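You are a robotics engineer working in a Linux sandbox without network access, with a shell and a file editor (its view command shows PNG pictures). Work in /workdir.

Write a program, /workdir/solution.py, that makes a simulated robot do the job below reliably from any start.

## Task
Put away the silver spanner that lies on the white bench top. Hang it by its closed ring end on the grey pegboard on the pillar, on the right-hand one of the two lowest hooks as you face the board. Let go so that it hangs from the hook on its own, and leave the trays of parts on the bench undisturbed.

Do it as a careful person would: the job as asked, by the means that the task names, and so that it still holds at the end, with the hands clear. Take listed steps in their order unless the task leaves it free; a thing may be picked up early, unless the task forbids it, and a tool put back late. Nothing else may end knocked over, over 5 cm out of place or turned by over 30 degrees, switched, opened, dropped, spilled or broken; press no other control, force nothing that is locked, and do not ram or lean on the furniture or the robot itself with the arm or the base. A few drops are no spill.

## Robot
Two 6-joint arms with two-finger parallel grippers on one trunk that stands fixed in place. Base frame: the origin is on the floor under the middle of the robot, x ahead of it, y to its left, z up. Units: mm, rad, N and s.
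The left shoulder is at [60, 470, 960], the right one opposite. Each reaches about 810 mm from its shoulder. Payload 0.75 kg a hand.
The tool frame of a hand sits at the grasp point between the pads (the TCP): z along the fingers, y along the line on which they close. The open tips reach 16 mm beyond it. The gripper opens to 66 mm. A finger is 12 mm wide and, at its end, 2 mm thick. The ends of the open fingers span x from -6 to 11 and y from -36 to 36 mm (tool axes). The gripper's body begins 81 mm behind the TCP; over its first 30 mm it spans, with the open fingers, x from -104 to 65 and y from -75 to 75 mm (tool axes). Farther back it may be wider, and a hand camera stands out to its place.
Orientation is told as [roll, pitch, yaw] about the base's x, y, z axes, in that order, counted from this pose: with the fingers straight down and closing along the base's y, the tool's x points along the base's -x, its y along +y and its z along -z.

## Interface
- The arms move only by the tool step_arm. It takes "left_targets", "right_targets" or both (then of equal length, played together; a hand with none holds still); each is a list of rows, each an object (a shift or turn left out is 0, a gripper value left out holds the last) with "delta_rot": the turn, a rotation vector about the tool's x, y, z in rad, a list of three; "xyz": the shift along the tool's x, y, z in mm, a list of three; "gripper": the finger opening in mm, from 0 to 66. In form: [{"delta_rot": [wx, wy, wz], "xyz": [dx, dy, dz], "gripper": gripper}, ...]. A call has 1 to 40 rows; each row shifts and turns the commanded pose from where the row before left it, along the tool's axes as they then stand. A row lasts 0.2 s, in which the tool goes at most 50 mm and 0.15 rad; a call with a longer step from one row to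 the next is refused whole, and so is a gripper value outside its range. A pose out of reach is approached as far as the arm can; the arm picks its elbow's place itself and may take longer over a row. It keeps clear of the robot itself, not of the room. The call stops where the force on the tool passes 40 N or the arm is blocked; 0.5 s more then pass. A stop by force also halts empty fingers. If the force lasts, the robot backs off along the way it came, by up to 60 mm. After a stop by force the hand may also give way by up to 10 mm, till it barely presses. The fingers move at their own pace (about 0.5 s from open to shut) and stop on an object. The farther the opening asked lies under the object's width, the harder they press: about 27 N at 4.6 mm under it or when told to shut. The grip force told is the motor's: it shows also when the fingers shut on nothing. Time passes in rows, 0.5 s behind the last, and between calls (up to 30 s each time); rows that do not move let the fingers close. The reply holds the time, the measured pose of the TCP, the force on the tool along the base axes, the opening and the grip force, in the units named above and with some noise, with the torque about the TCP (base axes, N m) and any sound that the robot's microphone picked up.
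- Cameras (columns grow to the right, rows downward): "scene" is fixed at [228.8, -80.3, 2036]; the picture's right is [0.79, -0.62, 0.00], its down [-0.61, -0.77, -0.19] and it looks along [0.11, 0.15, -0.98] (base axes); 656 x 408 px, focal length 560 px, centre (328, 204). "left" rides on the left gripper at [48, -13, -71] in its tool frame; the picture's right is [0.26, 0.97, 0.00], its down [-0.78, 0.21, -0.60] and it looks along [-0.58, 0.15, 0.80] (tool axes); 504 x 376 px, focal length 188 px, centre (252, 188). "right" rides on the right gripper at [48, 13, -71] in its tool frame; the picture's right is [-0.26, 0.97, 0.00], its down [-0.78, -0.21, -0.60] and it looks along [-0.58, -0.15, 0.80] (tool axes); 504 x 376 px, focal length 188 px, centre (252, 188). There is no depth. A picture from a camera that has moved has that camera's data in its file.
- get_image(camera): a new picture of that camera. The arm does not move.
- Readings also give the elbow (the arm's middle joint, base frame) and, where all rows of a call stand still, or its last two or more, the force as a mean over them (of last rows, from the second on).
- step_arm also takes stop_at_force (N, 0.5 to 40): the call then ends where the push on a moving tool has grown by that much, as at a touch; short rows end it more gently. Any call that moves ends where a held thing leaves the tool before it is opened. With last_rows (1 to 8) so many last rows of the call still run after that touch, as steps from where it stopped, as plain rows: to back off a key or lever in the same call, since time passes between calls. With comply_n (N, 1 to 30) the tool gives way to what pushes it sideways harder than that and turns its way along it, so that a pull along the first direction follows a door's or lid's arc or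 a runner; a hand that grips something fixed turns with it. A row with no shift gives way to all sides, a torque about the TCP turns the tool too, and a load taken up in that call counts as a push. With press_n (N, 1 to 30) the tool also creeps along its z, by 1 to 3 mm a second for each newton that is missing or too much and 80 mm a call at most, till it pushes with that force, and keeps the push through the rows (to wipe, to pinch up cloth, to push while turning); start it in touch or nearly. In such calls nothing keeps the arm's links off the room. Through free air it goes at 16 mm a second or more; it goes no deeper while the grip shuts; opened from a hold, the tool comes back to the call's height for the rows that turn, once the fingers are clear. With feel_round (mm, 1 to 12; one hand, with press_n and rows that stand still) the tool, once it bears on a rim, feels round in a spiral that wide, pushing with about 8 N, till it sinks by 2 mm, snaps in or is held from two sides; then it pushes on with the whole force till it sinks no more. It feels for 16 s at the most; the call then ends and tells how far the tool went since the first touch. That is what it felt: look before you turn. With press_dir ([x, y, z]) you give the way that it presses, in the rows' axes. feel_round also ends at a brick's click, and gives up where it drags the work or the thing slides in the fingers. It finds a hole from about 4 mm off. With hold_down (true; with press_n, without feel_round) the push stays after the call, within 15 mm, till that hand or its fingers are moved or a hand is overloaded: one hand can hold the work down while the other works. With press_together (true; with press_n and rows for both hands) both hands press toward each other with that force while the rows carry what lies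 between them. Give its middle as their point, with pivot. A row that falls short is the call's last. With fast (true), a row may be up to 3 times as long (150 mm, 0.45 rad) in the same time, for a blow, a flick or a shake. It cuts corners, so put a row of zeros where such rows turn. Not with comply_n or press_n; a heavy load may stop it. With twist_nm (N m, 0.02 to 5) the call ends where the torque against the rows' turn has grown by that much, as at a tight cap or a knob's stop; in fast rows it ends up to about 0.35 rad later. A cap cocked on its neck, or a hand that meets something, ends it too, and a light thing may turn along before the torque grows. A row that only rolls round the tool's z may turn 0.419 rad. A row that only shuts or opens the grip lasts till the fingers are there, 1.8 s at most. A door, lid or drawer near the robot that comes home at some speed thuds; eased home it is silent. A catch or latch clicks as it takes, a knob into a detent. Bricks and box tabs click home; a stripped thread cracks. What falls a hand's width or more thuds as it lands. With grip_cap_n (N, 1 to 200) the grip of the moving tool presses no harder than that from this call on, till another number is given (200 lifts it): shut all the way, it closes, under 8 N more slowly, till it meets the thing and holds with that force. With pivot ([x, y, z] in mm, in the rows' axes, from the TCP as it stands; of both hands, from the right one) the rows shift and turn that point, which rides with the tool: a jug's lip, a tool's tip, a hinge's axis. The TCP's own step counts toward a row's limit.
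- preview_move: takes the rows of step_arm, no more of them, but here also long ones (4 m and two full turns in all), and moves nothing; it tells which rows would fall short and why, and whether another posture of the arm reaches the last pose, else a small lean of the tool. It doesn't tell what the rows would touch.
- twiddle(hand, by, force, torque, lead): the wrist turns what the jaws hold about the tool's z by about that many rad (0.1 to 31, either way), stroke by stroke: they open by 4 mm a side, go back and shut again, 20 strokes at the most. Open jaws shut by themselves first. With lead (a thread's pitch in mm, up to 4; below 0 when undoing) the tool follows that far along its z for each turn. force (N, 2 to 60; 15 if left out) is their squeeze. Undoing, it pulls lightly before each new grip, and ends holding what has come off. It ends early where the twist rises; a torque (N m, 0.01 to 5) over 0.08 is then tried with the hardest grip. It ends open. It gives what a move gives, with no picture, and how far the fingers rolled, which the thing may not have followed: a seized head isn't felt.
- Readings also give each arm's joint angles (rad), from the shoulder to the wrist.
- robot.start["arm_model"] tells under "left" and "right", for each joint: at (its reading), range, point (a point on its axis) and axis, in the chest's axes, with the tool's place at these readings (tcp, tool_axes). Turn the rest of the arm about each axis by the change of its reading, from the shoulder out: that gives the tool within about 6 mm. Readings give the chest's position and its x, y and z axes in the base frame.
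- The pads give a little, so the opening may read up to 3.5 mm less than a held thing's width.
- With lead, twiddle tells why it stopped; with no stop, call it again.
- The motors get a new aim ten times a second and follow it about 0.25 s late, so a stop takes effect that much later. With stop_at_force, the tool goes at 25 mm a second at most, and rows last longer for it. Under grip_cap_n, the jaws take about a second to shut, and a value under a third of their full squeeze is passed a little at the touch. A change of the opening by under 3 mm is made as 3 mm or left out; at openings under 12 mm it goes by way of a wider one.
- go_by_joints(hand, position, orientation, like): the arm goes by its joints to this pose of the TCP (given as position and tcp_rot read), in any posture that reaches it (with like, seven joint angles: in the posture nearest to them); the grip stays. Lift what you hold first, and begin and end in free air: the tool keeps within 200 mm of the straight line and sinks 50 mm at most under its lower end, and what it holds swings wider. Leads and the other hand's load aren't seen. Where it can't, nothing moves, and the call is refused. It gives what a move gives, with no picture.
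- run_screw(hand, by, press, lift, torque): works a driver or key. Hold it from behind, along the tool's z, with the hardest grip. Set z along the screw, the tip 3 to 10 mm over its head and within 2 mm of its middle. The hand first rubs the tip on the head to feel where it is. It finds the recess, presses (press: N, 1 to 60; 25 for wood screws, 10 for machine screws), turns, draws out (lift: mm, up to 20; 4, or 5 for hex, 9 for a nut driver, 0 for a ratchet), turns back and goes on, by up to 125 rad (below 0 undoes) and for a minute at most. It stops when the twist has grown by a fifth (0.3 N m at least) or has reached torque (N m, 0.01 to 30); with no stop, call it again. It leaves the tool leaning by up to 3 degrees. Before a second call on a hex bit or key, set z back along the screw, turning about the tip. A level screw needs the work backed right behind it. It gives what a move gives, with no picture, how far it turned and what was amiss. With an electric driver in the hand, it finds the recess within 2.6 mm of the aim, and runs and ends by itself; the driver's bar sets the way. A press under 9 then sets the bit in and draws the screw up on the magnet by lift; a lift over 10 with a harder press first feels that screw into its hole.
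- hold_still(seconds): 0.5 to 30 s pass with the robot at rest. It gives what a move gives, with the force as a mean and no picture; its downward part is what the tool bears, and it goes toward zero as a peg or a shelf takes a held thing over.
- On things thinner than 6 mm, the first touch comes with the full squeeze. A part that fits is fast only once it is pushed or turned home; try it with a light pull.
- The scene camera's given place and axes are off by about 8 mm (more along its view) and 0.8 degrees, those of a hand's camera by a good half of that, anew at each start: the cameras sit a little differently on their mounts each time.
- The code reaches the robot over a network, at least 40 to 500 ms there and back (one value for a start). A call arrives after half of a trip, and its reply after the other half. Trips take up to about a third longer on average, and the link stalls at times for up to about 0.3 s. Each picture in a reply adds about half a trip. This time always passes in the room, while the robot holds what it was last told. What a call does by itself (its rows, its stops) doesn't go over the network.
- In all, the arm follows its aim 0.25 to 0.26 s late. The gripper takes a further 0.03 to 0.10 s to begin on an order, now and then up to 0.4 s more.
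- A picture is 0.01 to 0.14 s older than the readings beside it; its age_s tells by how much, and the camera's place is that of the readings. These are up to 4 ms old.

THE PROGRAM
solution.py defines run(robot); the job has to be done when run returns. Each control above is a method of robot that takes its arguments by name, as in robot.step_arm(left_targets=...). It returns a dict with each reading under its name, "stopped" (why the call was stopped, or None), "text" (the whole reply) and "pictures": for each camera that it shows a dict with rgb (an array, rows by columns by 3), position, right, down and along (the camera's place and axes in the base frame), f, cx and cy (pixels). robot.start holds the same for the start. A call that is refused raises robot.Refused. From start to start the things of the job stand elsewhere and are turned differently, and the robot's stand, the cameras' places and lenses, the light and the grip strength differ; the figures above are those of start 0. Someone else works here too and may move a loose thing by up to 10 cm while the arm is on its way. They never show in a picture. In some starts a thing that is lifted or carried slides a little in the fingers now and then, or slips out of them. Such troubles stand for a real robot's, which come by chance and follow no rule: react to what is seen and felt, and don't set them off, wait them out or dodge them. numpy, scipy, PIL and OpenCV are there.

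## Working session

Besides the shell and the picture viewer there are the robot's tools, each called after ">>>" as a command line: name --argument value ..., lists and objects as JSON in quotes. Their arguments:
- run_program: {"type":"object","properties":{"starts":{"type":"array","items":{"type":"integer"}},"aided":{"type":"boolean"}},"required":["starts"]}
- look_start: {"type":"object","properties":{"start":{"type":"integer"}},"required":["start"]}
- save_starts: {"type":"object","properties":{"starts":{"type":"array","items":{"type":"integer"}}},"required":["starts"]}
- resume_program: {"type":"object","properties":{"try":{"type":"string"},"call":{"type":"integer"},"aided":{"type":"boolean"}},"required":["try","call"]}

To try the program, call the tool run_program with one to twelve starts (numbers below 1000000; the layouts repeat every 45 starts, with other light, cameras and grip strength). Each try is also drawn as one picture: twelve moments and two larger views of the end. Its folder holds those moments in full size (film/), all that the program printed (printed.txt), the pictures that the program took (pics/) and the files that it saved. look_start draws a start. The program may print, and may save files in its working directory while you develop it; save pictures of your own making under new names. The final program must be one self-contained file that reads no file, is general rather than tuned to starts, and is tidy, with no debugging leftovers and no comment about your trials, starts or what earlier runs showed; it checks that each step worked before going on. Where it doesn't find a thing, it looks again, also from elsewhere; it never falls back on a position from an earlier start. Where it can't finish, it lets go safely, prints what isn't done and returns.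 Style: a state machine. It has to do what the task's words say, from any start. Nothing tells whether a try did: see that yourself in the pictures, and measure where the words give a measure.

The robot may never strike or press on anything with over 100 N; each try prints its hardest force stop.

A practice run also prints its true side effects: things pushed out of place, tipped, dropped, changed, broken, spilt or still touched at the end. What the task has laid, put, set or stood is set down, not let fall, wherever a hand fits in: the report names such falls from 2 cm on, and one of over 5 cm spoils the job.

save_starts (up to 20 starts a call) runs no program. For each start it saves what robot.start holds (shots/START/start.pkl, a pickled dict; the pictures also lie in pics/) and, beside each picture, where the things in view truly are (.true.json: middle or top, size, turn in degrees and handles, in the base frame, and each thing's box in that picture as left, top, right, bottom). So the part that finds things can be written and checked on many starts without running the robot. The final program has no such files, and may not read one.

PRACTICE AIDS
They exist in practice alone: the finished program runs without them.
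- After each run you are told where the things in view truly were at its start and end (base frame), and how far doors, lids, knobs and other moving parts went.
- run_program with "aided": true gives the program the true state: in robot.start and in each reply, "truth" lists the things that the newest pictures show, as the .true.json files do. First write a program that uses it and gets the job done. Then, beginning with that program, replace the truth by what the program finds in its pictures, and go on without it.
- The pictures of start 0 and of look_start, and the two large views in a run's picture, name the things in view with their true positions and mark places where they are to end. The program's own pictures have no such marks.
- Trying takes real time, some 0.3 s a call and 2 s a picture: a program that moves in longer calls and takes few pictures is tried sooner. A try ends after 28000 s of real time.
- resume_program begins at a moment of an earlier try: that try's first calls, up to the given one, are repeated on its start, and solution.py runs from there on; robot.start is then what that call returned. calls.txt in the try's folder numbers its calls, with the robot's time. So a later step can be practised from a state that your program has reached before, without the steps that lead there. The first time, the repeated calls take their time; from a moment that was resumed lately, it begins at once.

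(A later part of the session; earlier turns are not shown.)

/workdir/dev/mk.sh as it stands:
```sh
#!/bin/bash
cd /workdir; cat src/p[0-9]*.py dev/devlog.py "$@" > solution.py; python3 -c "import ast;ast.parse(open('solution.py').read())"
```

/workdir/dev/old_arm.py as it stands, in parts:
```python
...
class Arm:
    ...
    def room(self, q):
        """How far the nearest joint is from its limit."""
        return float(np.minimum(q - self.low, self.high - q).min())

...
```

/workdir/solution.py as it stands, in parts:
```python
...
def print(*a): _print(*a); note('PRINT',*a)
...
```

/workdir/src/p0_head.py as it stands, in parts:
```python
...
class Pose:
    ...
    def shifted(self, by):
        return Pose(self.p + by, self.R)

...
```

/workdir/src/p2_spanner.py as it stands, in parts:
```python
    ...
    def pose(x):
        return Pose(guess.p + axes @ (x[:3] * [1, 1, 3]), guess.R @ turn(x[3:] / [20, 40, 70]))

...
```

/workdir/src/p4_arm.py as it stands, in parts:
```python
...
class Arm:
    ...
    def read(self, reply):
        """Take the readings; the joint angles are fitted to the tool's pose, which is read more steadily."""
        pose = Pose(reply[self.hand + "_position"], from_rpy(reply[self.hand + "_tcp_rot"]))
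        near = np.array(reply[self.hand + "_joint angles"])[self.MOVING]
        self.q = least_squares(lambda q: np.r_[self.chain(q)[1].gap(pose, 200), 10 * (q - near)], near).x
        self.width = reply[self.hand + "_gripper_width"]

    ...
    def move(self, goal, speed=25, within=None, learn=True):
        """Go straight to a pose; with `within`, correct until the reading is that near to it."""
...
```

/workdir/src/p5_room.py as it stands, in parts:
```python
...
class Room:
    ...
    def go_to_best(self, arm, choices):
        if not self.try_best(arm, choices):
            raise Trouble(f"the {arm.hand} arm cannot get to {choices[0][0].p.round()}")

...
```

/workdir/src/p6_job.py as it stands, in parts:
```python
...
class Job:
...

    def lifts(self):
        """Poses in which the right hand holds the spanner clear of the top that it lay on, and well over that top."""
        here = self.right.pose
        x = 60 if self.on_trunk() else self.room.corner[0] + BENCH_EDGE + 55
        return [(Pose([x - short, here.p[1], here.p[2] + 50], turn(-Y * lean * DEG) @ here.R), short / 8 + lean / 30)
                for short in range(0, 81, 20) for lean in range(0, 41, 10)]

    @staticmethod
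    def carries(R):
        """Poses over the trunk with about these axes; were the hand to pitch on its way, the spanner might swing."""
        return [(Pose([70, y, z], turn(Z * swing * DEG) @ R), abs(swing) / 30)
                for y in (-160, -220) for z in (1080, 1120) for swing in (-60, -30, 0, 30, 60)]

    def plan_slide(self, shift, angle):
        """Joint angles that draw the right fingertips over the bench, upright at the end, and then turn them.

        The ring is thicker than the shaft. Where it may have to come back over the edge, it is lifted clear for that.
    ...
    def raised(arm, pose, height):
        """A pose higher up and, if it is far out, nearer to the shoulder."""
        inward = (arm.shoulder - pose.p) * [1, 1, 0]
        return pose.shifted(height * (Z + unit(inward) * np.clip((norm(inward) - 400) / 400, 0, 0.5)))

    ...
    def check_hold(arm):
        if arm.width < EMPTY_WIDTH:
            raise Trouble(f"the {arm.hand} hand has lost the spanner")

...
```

```bash
cd /workdir && python3 dev/brief.py 051 | cut -c1-420; grep -n "== pick_up" -A32 runs/051_start115/log.txt | cut -c1-230 | head -50; grep -n "left the tool" -B6 -A3 runs/051_start115/calls.txt | cut -c1-400
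```

```text
051_start100 in169(624,-73°) PULL in75(522,-73°) r13.2 [!slide_to_edge: the right arm was stopped in row 13 (right hand): the ] in45(494,-73°) [!slide_to_edge: the right arm was stopped in row 1 (right hand): the f] in40(489,-74°) r13.2 in43(499,177°) r12.5 in19(476,178°) r14.5 l10.2 h0:41,15 a1.6 2.5 1.1 1.4 1.9 h8:41,13 2.7 2.6 3.2 1.0 5.2 [The spanner hangs on the hook.]
051_start103 in141(689,89°) PULL in48(598,91°) r12.5 in40(596,172°) [!slide_to_edge: the spanner is no longer where it lay.] in51(608,-179°) r12.8 in19(575,-178°) r15.4 l9.9 h0:41,15 a2.5 a2.1 a1.5 h4:41,12 0.8 2.5 2.4 3.0 2.5 1.5 2.8 3.2 4.0 [The spanner hangs on the hook.]
051_start104 in142(645,-48°) PULL in78(574,-48°) r12.6 in39(546,-169°) r12.6 in21(526,-179°) r15.6 l10.9 h0:38,17 a1.8 2.6 0.5 2.9 0.5 1.2 h9:39,14 2.3 2.1 1.9 4.0 [The spanner hangs on the hook.]
051_start107 in149(605,148°) r13.2 in50(507,-179°) r13.2 in18(474,-178°) r14.4 l9.6 h0:40,14 a0.5 1.2 2.5 4.1 1.7 1.0 1.8 1.3 2.9 4.3 [The spanner hangs on the hook.]
051_start108 in123(584,142°) PULL in76(533,142°) r13.2 in48(505,-174°) r13.2 in18(472,178°) r14.3 l10.0 h0:40,14 a1.2 0.9 2.1 1.1 1.4 2.4 3.5 3.3 2.4 3.8 [The spanner hangs on the hook.]
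051_start109 in125(575,78°) [!slide_to_edge: the spanner is no longer where it lay.] in207(656,83°) PULL in75(527,97°) r13.0 in44(502,172°) r12.7 in20(475,179°) r14.4 l10.1 h0:40,20 a0.9 1.6 1.2 1.2 h7:40,17 1.9 1.4 1.1 1.9 2.0 2.8 [The spanner hangs on the hook.]
051_start113 in91(597,138°) r13.2 in45(551,180°) r13.2 in20(526,179°) r15.1 l9.7 h0:39,14 a3.0 a1.1 3.0 1.7 1.2 0.1 0.4 h9:38,17 3.9 h10:36,31 0.9 [!thread: the ring has caught on the hook.] l9.7 [The spanner hangs on the hook.]
051_start115 in95(545,-45°) r13.0 in49(506,179°) r12.6 in21(477,-178°) r14.9 [!pick_up: the right arm was stopped in row 15 (right hand): the held t] r0.0 [!find_spanner: the spanner is not to be seen.] [!find_spanner: the spanner is not to be seen.] [!find_spanner: the spanner is not to be seen.] [!find_spanner: the spanner is not to be seen.] [!find_spanner: the spanner is not to be seen.] [!find_spanner: the spann
051_start118 in200(706,91°) PULL in76(576,93°) r12.7 in36(546,177°) r13.3 in22(528,177°) r14.8 l9.8 h0:41,13 h1:41,15 a3.3 a2.1 a0.1 3.3 1.5 1.4 2.4 0.5 1.9 3.4 2.9 3.0 [The spanner hangs on the hook.]
051_start119 in198(691,68°) PULL in98(592,80°) r12.7 in32(539,177°) r13.2 in20(525,-179°) r15.9 l9.5 h0:42,15 a1.8 1.0 1.3 3.2 1.9 1.8 1.3 2.5 0.4 3.1 [The spanner hangs on the hook.]
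051_start61 in133(431,79°) r12.7 in48(356,-178°) r13.1 in20(327,-178°) r15.4 l10.1 h0:40,16 a0.7 0.6 h5:41,14 0.7 0.8 1.5 1.0 3.4 2.5 2.7 4.4 [The spanner hangs on the hook.]
051_start92 in84(535,85°) r12.9 in42(500,-179°) r13.3 in20(475,179°) r14.8 l9.8 h0:41,15 a2.2 a0.8 0.5 0.5 1.1 1.0 1.4 2.3 3.4 3.5 3.3 [The spanner hangs on the hook.]
96:[158] == pick_up
97-[158]    plan_touch 0.0 [0.22 0.27 1.88 0.04 1.01 0.17]
98-[162]    grip right 52 51.7
99-[165]   mv r 7 [ 441. -377.  867.] err [-0.3  0.1 -3.1] [-0.1  0.4 -0.3] q [0.22 0.28 1.87 0.04 1.01 0.17] lag [-2. 41. -5.  2. 10.  2.] F [16.  3. -3.] w 51.7
100-[165] look 16 right pick_up [477.0, -375.0, 803.0] -178.0 2
101-[165]    follow_lying [ 478.9 -374.8  803.2] -178 [0.65 0.69 0.54 0.73]
102-[167]   mv r 6 [ 439. -376.  832.] err [-0.1 -0.4  0.8] [-0.1  0.1  0. ] q [0.22 0.34 1.92 0.03 0.91 0.17] lag [-2.  5. -7. -0. 15.  3.] F [ 3. -1.  7.] w 51.7
103-[167] look 17 right pick_up [477.0, -375.0, 803.0] -178.0 2
104-[167]    follow_lying [ 479.1 -374.7  802. ] -178 [0.61 0.75 0.45 0.63]
105-[170]   mv r 10 [ 439. -376.  804.] err [0.  0.6 0.2] [ 0.2 -0.2  0.6] q [0.22 0.4  1.94 0.04 0.82 0.16] lag [-2.  2. -3.  1.  9. -3.] F [2. 1. 6.] w 51.7
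106-[170] look 18 right pick_up [477.0, -375.0, 803.0] -178.0 2
107-[170]    follow_lying [ 479.5 -374.2  801.5] -177 [0.63 0.75 0.48 0.66]
108-[172]    grip right 0 14.9
109-[174]   mv r 7 [ 439. -376.  836.] err [0.7 0.1 0. ] [-0.   0.  -0.3] q [0.22 0.33 1.92 0.04 0.91 0.17] lag [-0. 42. 11. -2. -3.  7.] F [ -0.   0. -10.] w 14.9
110-[177]   mv r 7 [ 512. -376.  886.] err [-0.5  0.5 -0.7] [-0.1  0.2 -0.1] q [0.19 0.44 1.53 0.04 1.18 0.13] lag [ 4.  8.  9. -3.  1. 13.] F [-18.  -2.  -2.] w 14.9
111-[182]    settle right [0.67 0.22 1.6  0.04 1.34 0.61]
112-[182]   mv r 36 [  70. -160. 1080.] err [ 311.6  -45.3 -114.7] [0.  0.1 0.2] q [0.67 0.22 1.6  0.04 1.34 0.61] lag [ 0.  1.  0. -1.  0.  2.] F [0. 0. 5.] w 0.0
113-[182] PRINT Trouble in pick_up: the right arm was stopped in row 15 (right hand): the held thing left the tool; the commanded pose is now the measured one.
114-[182] == recover
115-[183]    grip right 0 0.0
116-[185]    grip right 48 47.7
117-[185] == find_spanner
118-[186]    grip right 66 65.7
119-[189]   mv r 10 [ 485. -387.  965.] err [ 0.5  0.1 -0.2] [ 0.2 -0.4  0.5] q [0.15 0.46 1.25 0.09 1.72 0.09] lag [ 4.  5. 14. -2. -8.  4.] F [-18.  -0.  -4.] w 65.7
120-[189] look 19 right find_spanner [385.0, -210.0, 4.0] 28.0 1
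121-[189]    find_lying [ 529.1 -429.   804.5] -99 [0.3  0.27 0.29 0.37] | [ 583.3 -270.9  806.7] 25 [0.15 0.7  0.16 0.1 ] |
122-[194]   mv r 8 [ 491. -296. 1097.] err [2.5 0.4 1.9] [ 0.3 -1.  -0.1] q [ 0.36  0.24  1.14  0.04  1.58 -0.05] lag [-2. 39. 14.  0. -0.  5.] F [ 1. -0. -7.] w 65.7
123-[194] look 20 right find_spanner [385.0, -210.0, 4.0] 28.0 1
124-[194]    find_lying [ 866.5 -321.1  804.9] 97 [0.24 0.67 0.25 0.34] | [ 735.2 -285.5  799.4] -89 [0.22 0.66 0.26 0.37] | [ 728.3 -287.6  807.7] -90 [0.22 0.66 0.26 0.36] |
125-[199]   mv r 8 [ 505. -451. 1105.] err [-1.4 -0.6 -0.2] [-0.1  0.4  0.3] q [ 0.02  0.24  1.1   0.04  1.72 -0.06] lag [ 3.  4. 14. -1. -6. -1.] F [-18.   0. -12.] w 65.7
126-[199] look 21 right find_spanner [385.0, -210.0, 4.0] 28.0 1
127-[199]    find_lying [ 859.1 -542.3  809.3] 96 [0.25 0.84 0.18 0.41] | [ 859.5 -542.5  808.9] 96 [0.25 0.84 0.18 0.41] | [ 865.4 -311.7  803. ] -98 [0.22 0.68 0.23 0.33] |
128-[205]   mv r 10 [ 530. -244. 1074.] err [-1.5 -0.1 -3.4] [-0.3  0.6  0.1] q [ 0.43  0.32  1.14  0.04  1.35 -0.05] lag [-0.  6. -2. -3.  6.  1.] F [-2. -2.  4.] w 65.7
```

View /workdir/runs/051_start115/film.png

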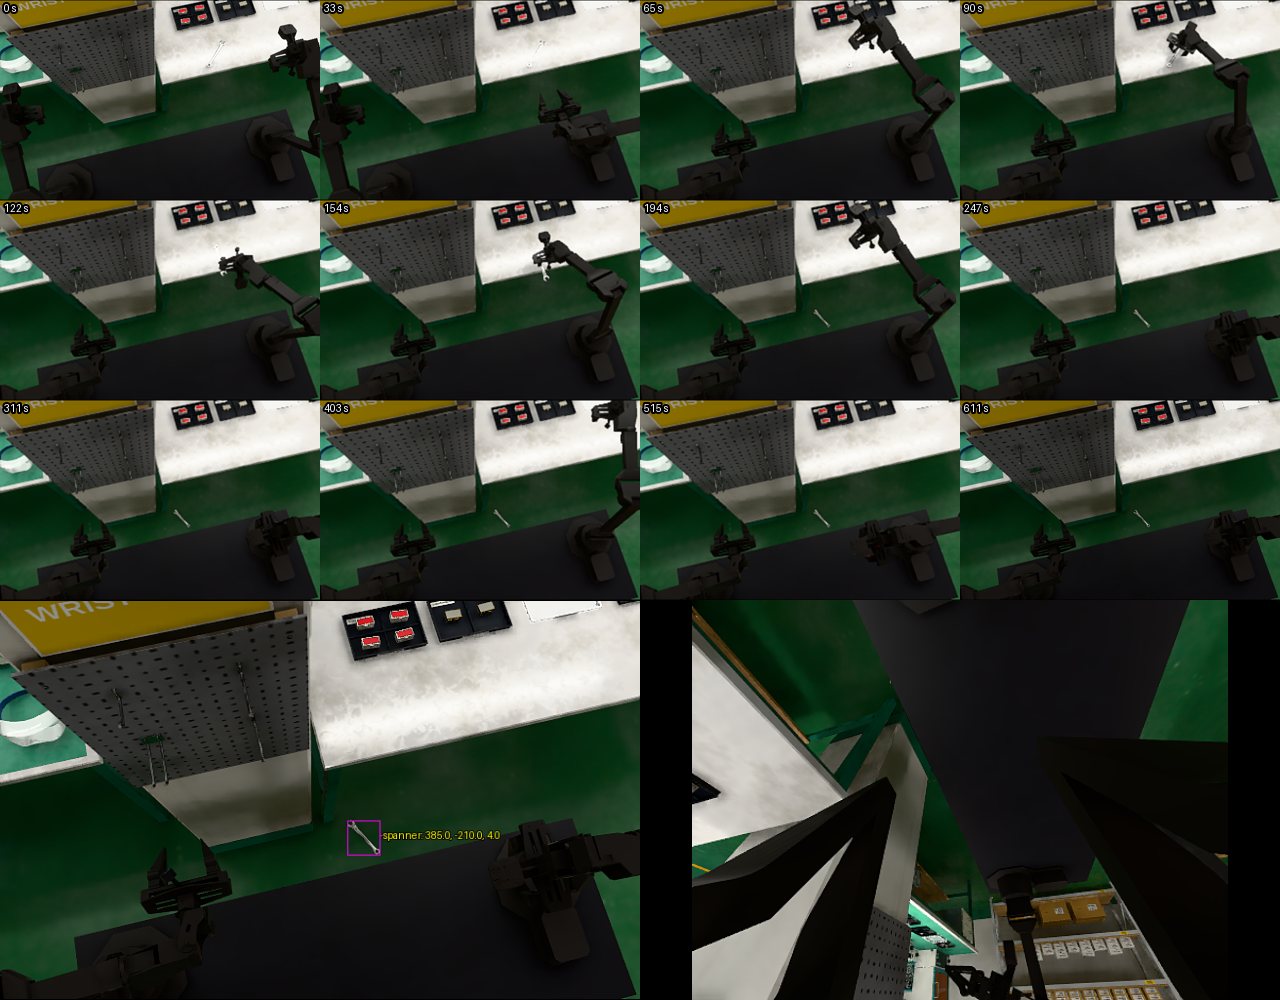

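```bash
cd /workdir && for d in bak/src*; do echo "=== $d $(stat -c %y $d/p6_job.py 2>/dev/null | cut -c1-19)"; [ -f $d/p6_job.py ] && sed -n '/def pick_up/,/return self.hand_over/p;/def lifts/,/^$/p' $d/p6_job.py; done
```

```text
=== bak/src1 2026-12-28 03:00:58
    def pick_up(self):
        arm = self.right
        cost, grasp, above = self.plan_touch(self.grasps())
        if cost > 7 and self.pulls < 3 and self.pulling_room() > 25:
            return self.pull_closer
        if cost > 30:
            raise Trouble("the spanner lies out of reach")
        if not self.come_down(grasp, above, 48):
            return self.find_spanner
        arm.grip(0)
        if not EMPTY_WIDTH < arm.width < WIDEST_HOLD:
            raise Trouble(f"the right hand shut to {arm.width:.0f} mm, not on the shaft")
        held = arm.pose.inverse() @ self.lying
        between_pads = frame(held.R[:, 2] * [1, 0, 1], held.R[:, 0] * [1, 0, 1])
        arm.load = Pose((held @ RIGHT_SPOT) * [1, 0, 1], between_pads) @ Pose(-RIGHT_SPOT)
        arm.move(arm.pose.shifted(25 * Z), speed=8)
        arm.move(self.raised(arm, arm.pose, 70), speed=20)
        self.check_hold(arm)
        return self.hand_over
=== bak/src2 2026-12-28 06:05:31
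    def pick_up(self):
        arm = self.right
        cost, grasp, above = self.plan_touch(arm, self.grasps())
        if cost > 7 and self.pulls < 3 and self.pulling_room() > 25:
            return self.pull_closer
        if cost > 30:
            raise Trouble("the spanner lies out of reach")
        self.come_down(grasp, above)
        arm.grip(0)
        if not EMPTY_WIDTH < arm.width < WIDEST_HOLD:
            raise Trouble(f"the right hand shut to {arm.width:.0f} mm, not on the shaft")
        held = arm.pose.inverse() @ self.lying
        between_pads = frame(held.R[:, 2] * [1, 0, 1], held.R[:, 0] * [1, 0, 1])
        arm.load = Pose((held @ RIGHT_SPOT) * [1, 0, 1], between_pads) @ Pose(-RIGHT_SPOT)
        arm.move(arm.pose.shifted(25 * Z), speed=8)
        arm.move(self.raised(arm, arm.pose, 70), speed=20)
        self.check_hold(arm)
        return self.hand_over
=== bak/src3 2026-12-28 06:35:33
    def pick_up(self):
        arm = self.right
        cost, grasp, above = self.plan_touch(arm, self.pinches() if self.on_trunk() else self.deep_grasps())
        if cost > 30:
            raise Trouble("the spanner lies out of reach")
        self.take(grasp, above, self.touch_down if self.on_trunk() else self.lower)
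        held = arm.pose.inverse() @ self.lying
        along = (held.inverse() @ TIPS.p) * X
        between_pads = frame(held.R[:, 2] * [1, 0, 1], held.R[:, 0] * [1, 0, 1])
        arm.load = Pose((held @ along) * [1, 0, 1], between_pads) @ Pose(-along)
        arm.move(arm.pose.shifted(30 * Z), speed=8)
        arm.move(self.raised(arm, arm.pose, 70), speed=20)
        self.check_hold(arm)
        return self.hand_over
=== bak/src4 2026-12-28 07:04:41
    def pick_up(self):
        arm = self.right
        cost, grasp, above = self.plan_touch(arm, self.pinches() if self.on_trunk() else self.deep_grasps())
        if cost > 30:
            raise Trouble("the spanner lies out of reach")
        self.take(grasp, above, self.touch_down if self.on_trunk() else self.lower)
        held = arm.pose.inverse() @ self.lying
        along = (held.inverse() @ TIPS.p) * X
        between_pads = frame(held.R[:, 2] * [1, 0, 1], held.R[:, 0] * [1, 0, 1])
        arm.load = Pose((held @ along) * [1, 0, 1], between_pads) @ Pose(-along)
        arm.move(arm.pose.shifted(32 * Z), speed=8)
        self.room.go_to_best(arm, self.lifts())
        self.check_hold(arm)
        return self.hand_over
    def lifts(self):
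        """Poses in which the right hand holds the spanner clear of the top that it lay on, and well over that top."""
        here = self.right.pose
        x = 60 if self.on_trunk() else self.room.corner[0] + BENCH_EDGE + 55
        return [(Pose([x - short, here.p[1], here.p[2] + 50], turn(-Y * lean * DEG) @ here.R), short / 8 + lean / 30)
                for short in range(0, 81, 20) for lean in range(0, 41, 10)]

=== bak/src5 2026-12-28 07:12:31
    def pick_up(self):
        arm = self.right
        cost, grasp, above = self.plan_touch(arm, self.pinches() if self.on_trunk() else self.deep_grasps())
        if cost > UNFIT:
            raise Trouble("the spanner lies out of reach")
        self.take(grasp, above, self.touch_down if self.on_trunk() else self.lower)
        held = arm.pose.inverse() @ self.lying
        along = (held.inverse() @ TIPS.p) * X
        between_pads = frame(held.R[:, 2] * [1, 0, 1], held.R[:, 0] * [1, 0, 1])
        arm.load = Pose((held @ along) * [1, 0, 1], between_pads) @ Pose(-along)
        arm.move(arm.pose.shifted(32 * Z), speed=8)
        self.room.go_to_best(arm, self.lifts())
        self.check_hold(arm)
        return self.hand_over
    def lifts(self):
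        """Poses in which the right hand holds the spanner clear of the top that it lay on, and well over that top."""
        here = self.right.pose
        x = 60 if self.on_trunk() else self.room.corner[0] + BENCH_EDGE + 55
        return [(Pose([x - short, here.p[1], here.p[2] + 50], turn(-Y * lean * DEG) @ here.R), short / 8 + lean / 30)
                for short in range(0, 81, 20) for lean in range(0, 41, 10)]

=== bak/src6 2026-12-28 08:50:21
    def pick_up(self):
        arm = self.right
        cost, grasp, above = self.plan_touch(arm, self.pinches() if self.on_trunk() else self.deep_grasps())
        if cost > UNFIT:
            raise Trouble("the spanner lies out of reach")
        self.take(grasp, above, self.touch_down if self.on_trunk() else self.lower)
        held = arm.pose.inverse() @ self.lying
        along = (held.inverse() @ TIPS.p) * X
        between_pads = frame(held.R[:, 2] * [1, 0, 1], held.R[:, 0] * [1, 0, 1])
        arm.load = Pose((held @ along) * [1, 0, 1], between_pads) @ Pose(-along)
        arm.move(arm.pose.shifted(32 * Z), speed=8)
        self.room.go_to_best(arm, self.lifts())
        self.room.go_to_best(arm, self.carries(grasp.R))
        self.check_hold(arm)
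        return self.hand_over
    def lifts(self):
        """Poses in which the right hand holds the spanner clear of the top that it lay on, and well over that top."""
        here = self.right.pose
        x = 60 if self.on_trunk() else self.room.corner[0] + BENCH_EDGE + 55
        return [(Pose([x - short, here.p[1], here.p[2] + 50], turn(-Y * lean * DEG) @ here.R), short / 8 + lean / 30)
                for short in range(0, 81, 20) for lean in range(0, 41, 10)]
```

```bash
cd /workdir && grep -n "== thread" -A60 runs/051_start113/log.txt | grep -E "see_ring|mv l|PRINT|==|grip" | cut -c1-210 | tail -16; echo ------; grep -n "PRINT" -B7 -A6 runs/051_start100/log.txt | cut -c1-220 | head -42
```

```text
177-[274]    see_ring stage 8 err [ 0.7  0.2 -1.2] aside 0.17 wire 0.38 inhand [39.5  1.4 13.9] [-0.93 -0.01 -0.36] drift [ 1.7 -0.9  0.8]
178-[278]   mv l 12 [ 396.   92. 1185.] err [-0.8 -1.2 -2.7] [ 0.7  0.1 -0.4] q [ 1.26  0.23  1.59 -1.76  1.32 -1.44] lag [ 3.  4.  2.  6. -5. -7.] F [-0.  1.  4.] w 9.7
181-[278]    see_ring stage 9 err [ 3.  -2.4 -3.2] aside 2.67 wire 3.88 inhand [38.4  2.2 17.4] [-0.9  -0.03 -0.44] drift [ 1.6 -0.6  0.5]
182-[284]   mv l 17 [ 412.   91. 1183.] err [ 0.2 -1.  -2.7] [ 0.6  0.2 -0.4] q [ 1.2   0.31  1.64 -2.02  1.4  -1.2 ] lag [ 1.  4.  3.  5. -8. -4.] F [ 0. -3.  4.] w 9.7
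185-[284]    see_ring stage 10 err [14.1 -0.7 -0.4] aside 12.15 wire 0.9 inhand [35.7  2.5 31. ] [-0.74 -0.07 -0.67] drift [ 1.6 -0.4 -0.2]
186-[284] PRINT Trouble in thread: the ring has caught on the hook.
187-[284] == recover
188-[287]    grip left 0 9.7
189-[288]    grip right 48 47.9
190-[288] == let_go
191-[290]   mv l 1 [ 413.   90. 1180.] err [0.1 0.  0. ] [-0. -0. -0.] q [ 1.2   0.31  1.64 -2.03  1.39 -1.2 ] lag [-1.  4.  7. -0. -1. -1.] F [-1.  4.  4.] w 9.7
192-[291]    grip left 22 21.6
193-[293]    grip left 60 59.6
194-[293] == check_hanging
195-[295]   mv l 7 [ 366.   86. 1162.] err [ 0.3  0.8 -0.9] [ 0.2  0.3 -0.2] q [ 1.31  0.3   1.73 -1.98  1.51 -1.17] lag [-5. 36.  2.  1. -7. -5.] F [  6. -14.  -2.] w 59.6
197-[298]   mv l 5 [ 319.   82. 1146.] err [-0.4 -0.   0.2] [-0.1  0.2 -0.1] q [ 1.43  0.31  1.77 -1.92  1.63 -1.16] lag [-3.  2.  1.  4. -8. -5.] F [ 2. -3.  6.] w 59.6
------
81-[157]   mv r 4 [ 520. -273.  801.] err [0.9 0.2 9.5] [-0.   0.1 -0. ] q [ 0.38  0.68  1.37  0.    1.1  -1.5 ] lag [  2.  -0. -12.  -5.  24.   3.] F [ 2.  0. 15.] w 52.8
82-[158]   mv r 2 [ 521. -273.  808.] err [-0.4 -0.1  2.9] [-0.   0.1 -0. ] q [ 0.38  0.68  1.37  0.    1.1  -1.5 ] lag [ 2.  7. -1. -5.  5.  3.] F [2. 2. 6.] w 52.1
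83-[158] look 11 right slide_to_edge [522.0, -277.0, 804.0] -73.0 1
84-[158]    follow_lying [ 519.3 -270.6  798.1] -70 [0.56 0.51 0.5  0.55]
85-[161]    grip right 0 13.2
86-[166]    settle right [ 0.41  0.59  1.52  0.01  1.04 -1.46]
87-[166]   mv r 41 [ 497. -277.  808.] err [-5.4  5.  10.4] [  0.3  -0.  109.1] q [ 0.41  0.59  1.52  0.01  1.04 -1.46] lag [ 1.  5.  1. -4.  0.  2.] F [1. 0. 5.] w 0.0
88:[166] PRINT Trouble in slide_to_edge: the right arm was stopped in row 13 (right hand): the held thing left the tool; the commanded pose is now the measured one.
89-[166] == recover
90-[168]    grip right 48 47.9
91-[171]   mv r 7 [ 484. -275.  858.] err [-1.4 -1.  -1.7] [-0.2  0.3 -0. ] q [ 0.41  0.5   1.52  0.01  1.13 -1.46] lag [ 0. 40.  4. -3. -3.  1.] F [11.  5. -7.] w 47.9
92-[171] == find_spanner
93-[173]    grip right 66 66.0
94-[176]   mv r 6 [ 517. -252.  950.] err [-1.5 -0.4  2.1] [ 0.1 -0.2 -0.2] q [ 0.57  0.52  1.2  -0.37  1.44 -1.25] lag [-2.  4. 17.  4. -4. -1.] F [-18. -14.  -4.] w 66.0
--
110-[194]   mv r 2 [ 492. -272.  810.] err [-0.6 -0.6  1. ] [0.1 0.2 0.1] q [ 0.41  0.6   1.52  0.01  1.03 -1.48] lag [-2. -0. -5.  6.  5.  0.] F [12.  6. 13.] w 52.1
111-[196]   mv r 3 [ 492. -272.  807.] err [-0.7 -0.6  4. ] [-0.   0.1  0.1] q [ 0.41  0.6   1.52  0.    1.03 -1.48] lag [-1. -6. -5.  4. 12. -4.] F [ 0. -1. 15.] w 52.1
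112-[198]   mv r 4 [ 492. -272.  804.] err [-0.4 -0.5  7. ] [-0.  -0.   0.2] q [ 0.41  0.6   1.52  0.    1.02 -1.48] lag [ -1. -12.  -6.   3.  17.  -4.] F [-1. -0. 20.] w 52.5
113-[199]   mv r 2 [ 491. -273.  808.] err [-0.1 -0.1  3. ] [-0.  0.  0.] q [ 0.41  0.6   1.52  0.    1.02 -1.48] lag [-1. -3. -8.  3.  8. -2.] F [ 3.  0. 15.] w 52.5
114-[199] look 15 right slide_to_edge [494.0, -275.0, 804.0] -73.0 1
115-[199]    follow_lying [ 492.  -269.2  798.8] -71 [0.5  0.39 0.5  0.61]
116-[202]    settle right [ 0.41  0.59  1.53  0.    1.04 -1.48]
117:[202] PRINT Trouble in slide_to_edge: the right arm was stopped in row 1 (right hand): the force on the tool passed its limit at 40 N (the readings are from after the stop); the commanded pose is now the measured one
118-[202] == recover
119-[205]    grip right 48 48.2
120-[207]   mv r 7 [ 480. -278.  851.] err [-1.8 -1.   1. ] [-0.2  0.1  0. ] q [ 0.41  0.5   1.55  0.    1.12 -1.48] lag [ 0. 38.  1. -4. -2. -0.] F [15.  6. -5.] w 48.2
121-[207] == find_spanner
122-[210]    grip right 66 66.0
123-[212]   mv r 6 [ 491. -252.  951.] err [ 1.  -0.9 -3.1] [-0.2  0.2  0.2] q [ 0.6   0.46  1.32 -0.37  1.41 -1.2 ] lag [-3. 44. 16.  2. -6. -5.] F [-0. -0. -9.] w 66.0
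--
286-[438]   mv l 1 [ 383.   90. 1179.] err [-0.2  0.1  0.1] [ 0.1 -0.2  0.1] q [ 1.22  0.15  1.85 -2.05  1.25 -1.01] lag [-3. 13. -4.  6. -3. -6.] F [-0.  1.  1.] w 9.9
287-[440]    grip left 22 21.8
288-[441]    grip left 60 59.7
289-[441] == check_hanging
290-[444]   mv l 6 [ 336.   96. 1164.] err [-0.8 -1.8  0.5] [ 0.  -0.1 -0.4] q [ 1.34  0.11  1.96 -2.    1.37 -0.99] lag [-9. 41. -6.  0. -9. -4.] F [  6. -17.   0.] w 59.7
291-[444] look 47 left check_hanging [381.0, 92.0, 1145.0] 163.0 92
292-[447]   mv l 4 [ 288.  103. 1151.] err [-0.1  1.2 -0.4] [-0.1  0.3 -0.3] q [ 1.47  0.08  2.05 -1.94  1.49 -0.98] lag [ -9.  34.   1.   1. -16.  -0.] F [  4. -16.  -3.] w 59.7
293:[447] PRINT The spanner hangs on the hook.
```

```bash
cd /workdir && python3 - <<'E'
def sub(f,a,b):
    s=open('src/'+f).read(); assert s.count(a)==1,(f,a,s.count(a)); open('src/'+f,'w').write(s.replace(a,b))
sub('p6_job.py','''        arm.move(arm.pose.shifted(32 * Z), speed=8)
        self.room.go_to_best(arm, self.lifts())
        self.room.go_to_best(arm, self.carries(grasp.R))
''','''        arm.move(self.raised(arm, grasp, 60), speed=10)
        self.check_hold(arm)
        self.room.go_to_best(arm, self.carries(grasp.R))
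''')
s=open('src/p6_job.py').read()
a=s.index('    def lifts(self):'); b=s.index('    @staticmethod\n    def carries')
open('src/p6_job.py','w').write(s[:a]+s[b:])
E
grep -n "lifts" src/*.py; sed -n '/def pick_up/,/return self.hand_over/p' src/p6_job.py; grep -n "sleep\|hold_still" src/*.py; dev/mk.sh; python3 dev/t27.py | tail -20 | cut -c1-100; python3 dev/t21.py 60 | grep -c TROUBLE
```

```text
    def pick_up(self):
        arm = self.right
        cost, grasp, above = self.plan_touch(arm, self.pinches() if self.on_trunk() else self.deep_grasps())
        if cost > UNFIT:
            raise Trouble("the spanner lies out of reach")
        self.take(grasp, above, self.touch_down if self.on_trunk() else self.lower)
        held = arm.pose.inverse() @ self.lying
        along = (held.inverse() @ TIPS.p) * X
        between_pads = frame(held.R[:, 2] * [1, 0, 1], held.R[:, 0] * [1, 0, 1])
        arm.load = Pose((held @ along) * [1, 0, 1], between_pads) @ Pose(-along)
        arm.move(self.raised(arm, grasp, 60), speed=10)
        self.check_hold(arm)
        self.room.go_to_best(arm, self.carries(grasp.R))
        self.check_hold(arm)
        return self.hand_over
229 41 sw0 c0 61 carry0 L0 slant12 strain0 .....
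229 91 sw1 c0 90 carry0 L0 slant8 strain0 .....
229 141 sw1 c0 43 carry0 L0 slant8 strain0 .....
229 191 sw2 c0 69 carry0 L1 slant8 strain0 .....
229 241 sw2 c0 26 TROUBLE hook there is no free way for the left arm
279 41 sw0 c0 63 carry0 L0 slant8 strain0 .....
279 91 sw0 c0 22 carry0 L0 slant4 strain0 .....
279 141 sw1 c0 59 carry0 L0 slant4 strain0 .....
279 191 sw1 c0 25 carry0 L0 slant4 strain0 .....
279 241 sw2 c0 63 carry0 L5 slant4 strain0 .....
329 41 sw0 c0 88 carry0 L0 slant12 strain0 .....
329 91 sw0 c0 56 carry0 L0 slant4 strain0 .....
329 141 sw1 c0 89 carry0 L0 slant0 strain0 .....
329 191 sw1 c0 38 carry0 L0 slant0 strain0 .....
329 241 sw2 c0 77 carry0 L0 slant0 strain0 .....
379 41 sw0 c0 119 carry0 L0 slant12 strain1 .....
379 91 sw0 c0 77 carry0 L0 slant4 strain0 .....
379 141 sw0 c0 37 carry0 L0 slant0 strain0 .....
379 191 sw0 c0 22 carry0 L0 slant0 strain0 .....
379 241 sw1 c0 39 carry0 L0 slant0 strain0 .....
0
```

```bash
cd /workdir && sed -i 's/arm.move(self.raised(arm, grasp, 60), speed=10)/arm.move(self.raised(arm, arm.pose, 60), speed=10)/' src/p6_job.py && dev/mk.sh && grep -n "arm.pose, 60" solution.py
```

```text
1014:        arm.move(self.raised(arm, arm.pose, 60), speed=10)
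```

>>> run_program --starts '[135,136,138,140,141,143,146,148,151,155,159,162]' --aided true

```text
start 135: the program ran to its end; ended at 322 s after 128 calls; force stops 0; side effects: none; picture: runs/052_start135/film.png
truly, at the start (base frame, mm): spanner middle [593.0, -192.0, 804.0], turned -20.0 degrees; bottom right pegboard hook top [429.0, 141.0, 1227.0], turned -90.0 degrees
truly, at the end (base frame, mm): spanner middle [430.0, 141.0, 1145.0], turned -177.0 degrees; bottom right pegboard hook top [429.0, 141.0, 1227.0], turned -90.0 degrees; machine fan switch middle [682.0, -10.0, 1255.0], turned to -0.0 degrees (shut 0.0, open 90.0)
truly, parts that move: machine fan switch turns from 0 (shut) to 90 (open) degrees: -0 at the start, -0 to -0 on the way, -0 at the end; aisle fan switch turns from 0 (shut) to 90 (open) degrees: 0 at the start, 0 to 0 on the way, 0 at the end
The spanner hangs on the hook.
find_boar find_hook find_span slide_to_ find_span slide_to_ find_span pick_up hand_over go_to_hoo thread lower_on_ let_go check_han t=322

start 136: the program ran to its end; ended at 284 s after 124 calls; force stops 0; side effects: none; picture: runs/052_start136/film.png
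truly, at the start (base frame, mm): spanner middle [579.0, -403.0, 804.0], turned -152.0 degrees; bottom right pegboard hook top [429.0, 91.0, 1227.0], turned -90.0 degrees
truly, at the end (base frame, mm): spanner middle [435.0, 91.0, 1144.0], turned -179.0 degrees; bottom right pegboard hook top [429.0, 91.0, 1227.0], turned -90.0 degrees
truly, parts that move: machine fan switch turns from 0 (shut) to 90 (open) degrees: -0 at the start, -0 to -0 on the way, -0 at the end
The spanner hangs on the hook.
find_boar find_hook find_span slide_to_ find_span slide_to_ find_span pick_up hand_over go_to_hoo thread lower_on_ let_go check_han t=284

start 138: the program ran to its end; ended at 279 s after 124 calls; force stops 0; side effects: none; picture: runs/052_start138/film.png
truly, at the start (base frame, mm): spanner middle [651.0, -341.0, 804.0], turned 57.0 degrees; bottom right pegboard hook top [429.0, 141.0, 1227.0], turned -90.0 degrees
truly, at the end (base frame, mm): spanner middle [431.0, 142.0, 1145.0], turned 162.0 degrees; bottom right pegboard hook top [429.0, 141.0, 1227.0], turned -90.0 degrees; machine fan switch middle [682.0, -10.0, 1255.0], turned to -0.0 degrees (shut 0.0, open 90.0)
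truly, parts that move: machine fan switch turns from 0 (shut) to 90 (open) degrees: -0 at the start, -0 to -0 on the way, -0 at the end
The spanner hangs on the hook.
find_boar find_hook find_span slide_to_ find_span slide_to_ find_span pick_up hand_over go_to_hoo thread lower_on_ let_go check_han t=279

start 140: the program ran to its end; ended at 358 s after 163 calls; force stops 0; side effects: none; picture: runs/052_start140/film.png
truly, at the start (base frame, mm): spanner middle [655.0, -222.0, 804.0], turned 85.0 degrees; bottom right pegboard hook top [379.0, 141.0, 1227.0], turned -90.0 degrees
truly, at the end (base frame, mm): spanner middle [377.0, 142.0, 1145.0], turned 168.0 degrees; bottom right pegboard hook top [379.0, 141.0, 1227.0], turned -90.0 degrees; machine fan switch middle [632.0, -10.0, 1255.0], turned to -0.0 degrees (shut 0.0, open 90.0)
truly, parts that move: machine fan switch turns from 0 (shut) to 90 (open) degrees: -0 at the start, -0 to -0 on the way, -0 at the end; aisle fan switch turns from 0 (shut) to 90 (open) degrees: 0 at the start, 0 to 0 on the way, 0 at the end
Trouble in slide_to_edge: the right arm was stopped in row 18 (right hand): the held thing left the tool; the commanded pose is now the measured one.
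The spanner hangs on the hook.
find_boar find_hook find_span slide_to_ pull_clos find_span slide_to_ recover find_span slide_to_ find_span slide_to_ find_span pick_up hand_over go_to_hoo thread lower_on_ let_go check_han t=357

start 141: the program ran to its end; ended at 298 s after 127 calls; force stops 0; side effects: none; picture: runs/052_start141/film.png
truly, at the start (base frame, mm): spanner middle [627.0, -312.0, 804.0], turned 152.0 degrees; bottom right pegboard hook top [429.0, 41.0, 1227.0], turned -90.0 degrees
truly, at the end (base frame, mm): spanner middle [433.0, 41.0, 1145.0], turned 175.0 degrees; bottom right pegboard hook top [429.0, 41.0, 1227.0], turned -90.0 degrees
truly, parts that move: machine fan switch turns from 0 (shut) to 90 (open) degrees: -0 at the start, -0 to -0 on the way, -0 at the end
The spanner hangs on the hook.
find_boar find_hook find_span slide_to_ find_span slide_to_ find_span pick_up hand_over go_to_hoo thread lower_on_ let_go check_han t=298

start 143: the program ran to its end; ended at 325 s after 156 calls; force stops 0; side effects: none; picture: runs/052_start143/film.png
truly, at the start (base frame, mm): spanner middle [614.0, -308.0, 804.0], turned 116.0 degrees; bottom right pegboard hook top [429.0, 41.0, 1227.0], turned -90.0 degrees
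truly, at the end (base frame, mm): spanner middle [435.0, 42.0, 1144.0], turned 171.0 degrees; bottom right pegboard hook top [429.0, 41.0, 1227.0], turned -90.0 degrees; machine fan switch middle [682.0, -110.0, 1255.0], turned to -0.0 degrees (shut 0.0, open 90.0)
truly, parts that move: machine fan switch turns from 0 (shut) to 90 (open) degrees: -0 at the start, -0 to -0 on the way, -0 at the end; aisle fan switch turns from 0 (shut) to 90 (open) degrees: 0 at the start, 0 to 0 on the way, 0 at the end
Trouble in slide_to_edge: the spanner is no longer where it lay.
The spanner hangs on the hook.
find_boar find_hook find_span slide_to_ find_span slide_to_ recover find_span slide_to_ find_span slide_to_ find_span pick_up hand_over go_to_hoo thread lower_on_ let_go check_han t=325

start 146: the program ran to its end; ended at 315 s after 134 calls; force stops 0; side effects: none; picture: runs/052_start146/film.png
truly, at the start (base frame, mm): spanner middle [517.0, -197.0, 804.0], turned 1.0 degrees; bottom right pegboard hook top [379.0, 141.0, 1227.0], turned -90.0 degrees
truly, at the end (base frame, mm): spanner middle [385.0, 142.0, 1144.0], turned 167.0 degrees; bottom right pegboard hook top [379.0, 141.0, 1227.0], turned -90.0 degrees
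truly, parts that move: machine fan switch turns from 0 (shut) to 90 (open) degrees: -0 at the start, -0 to -0 on the way, -0 at the end
Trouble in slide_to_edge: the spanner is no longer where it lay.
The spanner hangs on the hook.
find_boar find_hook find_span slide_to_ recover find_span slide_to_ find_span slide_to_ find_span pick_up hand_over go_to_hoo thread lower_on_ let_go check_han t=315

start 148: the program ran to its end; ended at 355 s after 161 calls; force stops 0; side effects: none; picture: runs/052_start148/film.png
truly, at the start (base frame, mm): spanner middle [689.0, -262.0, 804.0], turned 89.0 degrees; bottom right pegboard hook top [479.0, 91.0, 1227.0], turned -90.0 degrees
truly, at the end (base frame, mm): spanner middle [482.0, 92.0, 1145.0], turned 170.0 degrees; bottom right pegboard hook top [479.0, 91.0, 1227.0], turned -90.0 degrees; machine fan switch middle [732.0, -60.0, 1255.0], turned to -0.0 degrees (shut 0.0, open 90.0)
truly, parts that move: machine fan switch turns from 0 (shut) to 90 (open) degrees: -0 at the start, -0 to -0 on the way, -0 at the end; aisle fan switch turns from 0 (shut) to 90 (open) degrees: 0 at the start, 0 to 0 on the way, 0 at the end
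Trouble in pick_up: the right arm was stopped in row 7 (right hand): the held thing left the tool; the commanded pose is now the measured one.
The spanner hangs on the hook.
find_boar find_hook find_span slide_to_ pull_clos find_span slide_to_ find_span slide_to_ find_span pick_up recover find_span pick_up hand_over go_to_hoo thread lower_on_ let_go check_han t=355

start 151: the program ran to its end; ended at 328 s after 142 calls; force stops 0; side effects: none; picture: runs/052_start151/film.png
truly, at the start (base frame, mm): spanner middle [431.0, -112.0, 804.0], turned 79.0 degrees; bottom right pegboard hook top [229.0, 141.0, 1227.0], turned -90.0 degrees
truly, at the end (base frame, mm): spanner middle [229.0, 142.0, 1145.0], turned 169.0 degrees; bottom right pegboard hook top [229.0, 141.0, 1227.0], turned -90.0 degrees; machine fan switch middle [482.0, -10.0, 1255.0], turned to -0.0 degrees (shut 0.0, open 90.0); aisle fan switch middle [578.0, -10.0, 1255.0], turned to 0.0 degrees (shut 0.0, open 90.0)
truly, parts that move: machine fan switch turns from 0 (shut) to 90 (open) degrees: -0 at the start, -0 to -0 on the way, -0 at the end; aisle fan switch turns from 0 (shut) to 90 (open) degrees: 0 at the start, 0 to 0 on the way, 0 at the end
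Trouble in slide_to_edge: the spanner is no longer where it lay.
The spanner hangs on the hook.
find_boar find_hook find_span slide_to_ recover find_span slide_to_ find_span slide_to_ find_span pick_up hand_over go_to_hoo thread lower_on_ let_go check_han t=328

start 155: the program ran to its end; ended at 306 s after 125 calls; force stops 0; side effects: none; picture: runs/052_start155/film.png
truly, at the start (base frame, mm): spanner middle [640.0, -242.0, 804.0], turned 134.0 degrees; bottom right pegboard hook top [429.0, 141.0, 1227.0], turned -90.0 degrees
truly, at the end (base frame, mm): spanner middle [436.0, 142.0, 1144.0], turned 167.0 degrees; bottom right pegboard hook top [429.0, 141.0, 1227.0], turned -90.0 degrees
truly, parts that move: machine fan switch turns from 0 (shut) to 90 (open) degrees: -0 at the start, -0 to -0 on the way, -0 at the end
The spanner hangs on the hook.
find_boar find_hook find_span slide_to_ find_span slide_to_ find_span pick_up hand_over go_to_hoo thread lower_on_ let_go check_han t=306

start 159: the program ran to its end; ended at 314 s after 128 calls; force stops 0; side effects: none; picture: runs/052_start159/film.png
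truly, at the start (base frame, mm): spanner middle [656.0, -267.0, 804.0], turned -22.0 degrees; bottom right pegboard hook top [429.0, 141.0, 1227.0], turned -90.0 degrees
truly, at the end (base frame, mm): spanner middle [431.0, 143.0, 1145.0], turned 153.0 degrees; bottom right pegboard hook top [429.0, 141.0, 1227.0], turned -90.0 degrees; machine fan switch middle [682.0, -10.0, 1255.0], turned to -0.0 degrees (shut 0.0, open 90.0)
truly, parts that move: machine fan switch turns from 0 (shut) to 90 (open) degrees: -0 at the start, -0 to -0 on the way, -0 at the end
The spanner hangs on the hook.
find_boar find_hook find_span slide_to_ find_span slide_to_ find_span pick_up hand_over go_to_hoo thread lower_on_ let_go check_han t=314

start 162: the program ran to its end; ended at 312 s after 124 calls; force stops 0; side effects: none; picture: runs/052_start162/film.png
truly, at the start (base frame, mm): spanner middle [661.0, -307.0, 804.0], turned 67.0 degrees; bottom right pegboard hook top [429.0, 141.0, 1227.0], turned -90.0 degrees
truly, at the end (base frame, mm): spanner middle [431.0, 142.0, 1145.0], turned 160.0 degrees; bottom right pegboard hook top [429.0, 141.0, 1227.0], turned -90.0 degrees; machine fan switch middle [682.0, -10.0, 1255.0], turned to -0.0 degrees (shut 0.0, open 90.0)
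truly, parts that move: machine fan switch turns from 0 (shut) to 90 (open) degrees: -0 at the start, -0 to -0 on the way, -0 at the end; aisle fan switch turns from 0 (shut) to 90 (open) degrees: 0 at the start, 0 to 0 on the way, 0 at the end
The spanner hangs on the hook.
find_boar find_hook find_span slide_to_ find_span slide_to_ find_span pick_up hand_over go_to_hoo thread lower_on_ let_go check_han t=312
```

```bash
cd /workdir && cp -r src bak/src7 && cat src/p[0-9]*.py > solution.py && python3 -c "
import solution; print('imports ok', solution.run)" && rm -rf __pycache__; wc -l solution.py; awk 'length>120' solution.py | wc -l; grep -n -i -E "truth|pickle|open\(|savelog|note\(|sleep|trial|start [0-9]|TODO|debug" solution.py; grep -n "print(" solution.py; head -26 solution.py; md5sum solution.py
```

```text
imports ok <function run at 0x7f6bc5d187c0>
1426 solution.py
0
917:                print(f"Trouble in {state.__name__}: {trouble}.")
921:            print("The spanner hangs on the hook.")
923:            print("Not done: the spanner is not seen to hang on the hook.")
"""Hang the spanner from the bench on the lower right hook of the pegboard.

Both hands look at the board, whose grid of holes calibrates the arms and shows where the hook is.
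The right hand finds the spanner, slides it to the bench's edge, picks it up there and passes it to
the left hand. That one holds it so that its camera looks through the ring, leads the ring on to the
hook, lets go, and sees that the spanner hangs. The state machine is `Job`, at the end of the file.

Units: mm, rad, N. Rotation matrices hold a frame's axes as columns.
"""
import contextlib
import itertools
from collections import Counter, namedtuple

import cv2
import numpy as np
from scipy import ndimage
from scipy.linalg import block_diag
from scipy.optimize import least_squares, minimize
from scipy.spatial import cKDTree
from scipy.spatial.distance import cdist
from scipy.spatial.transform import Rotation

X, Y, Z = np.eye(3)
DEG = np.pi / 180


ad5cd246c13644171a5003ca0c0c43fc  solution.py
```

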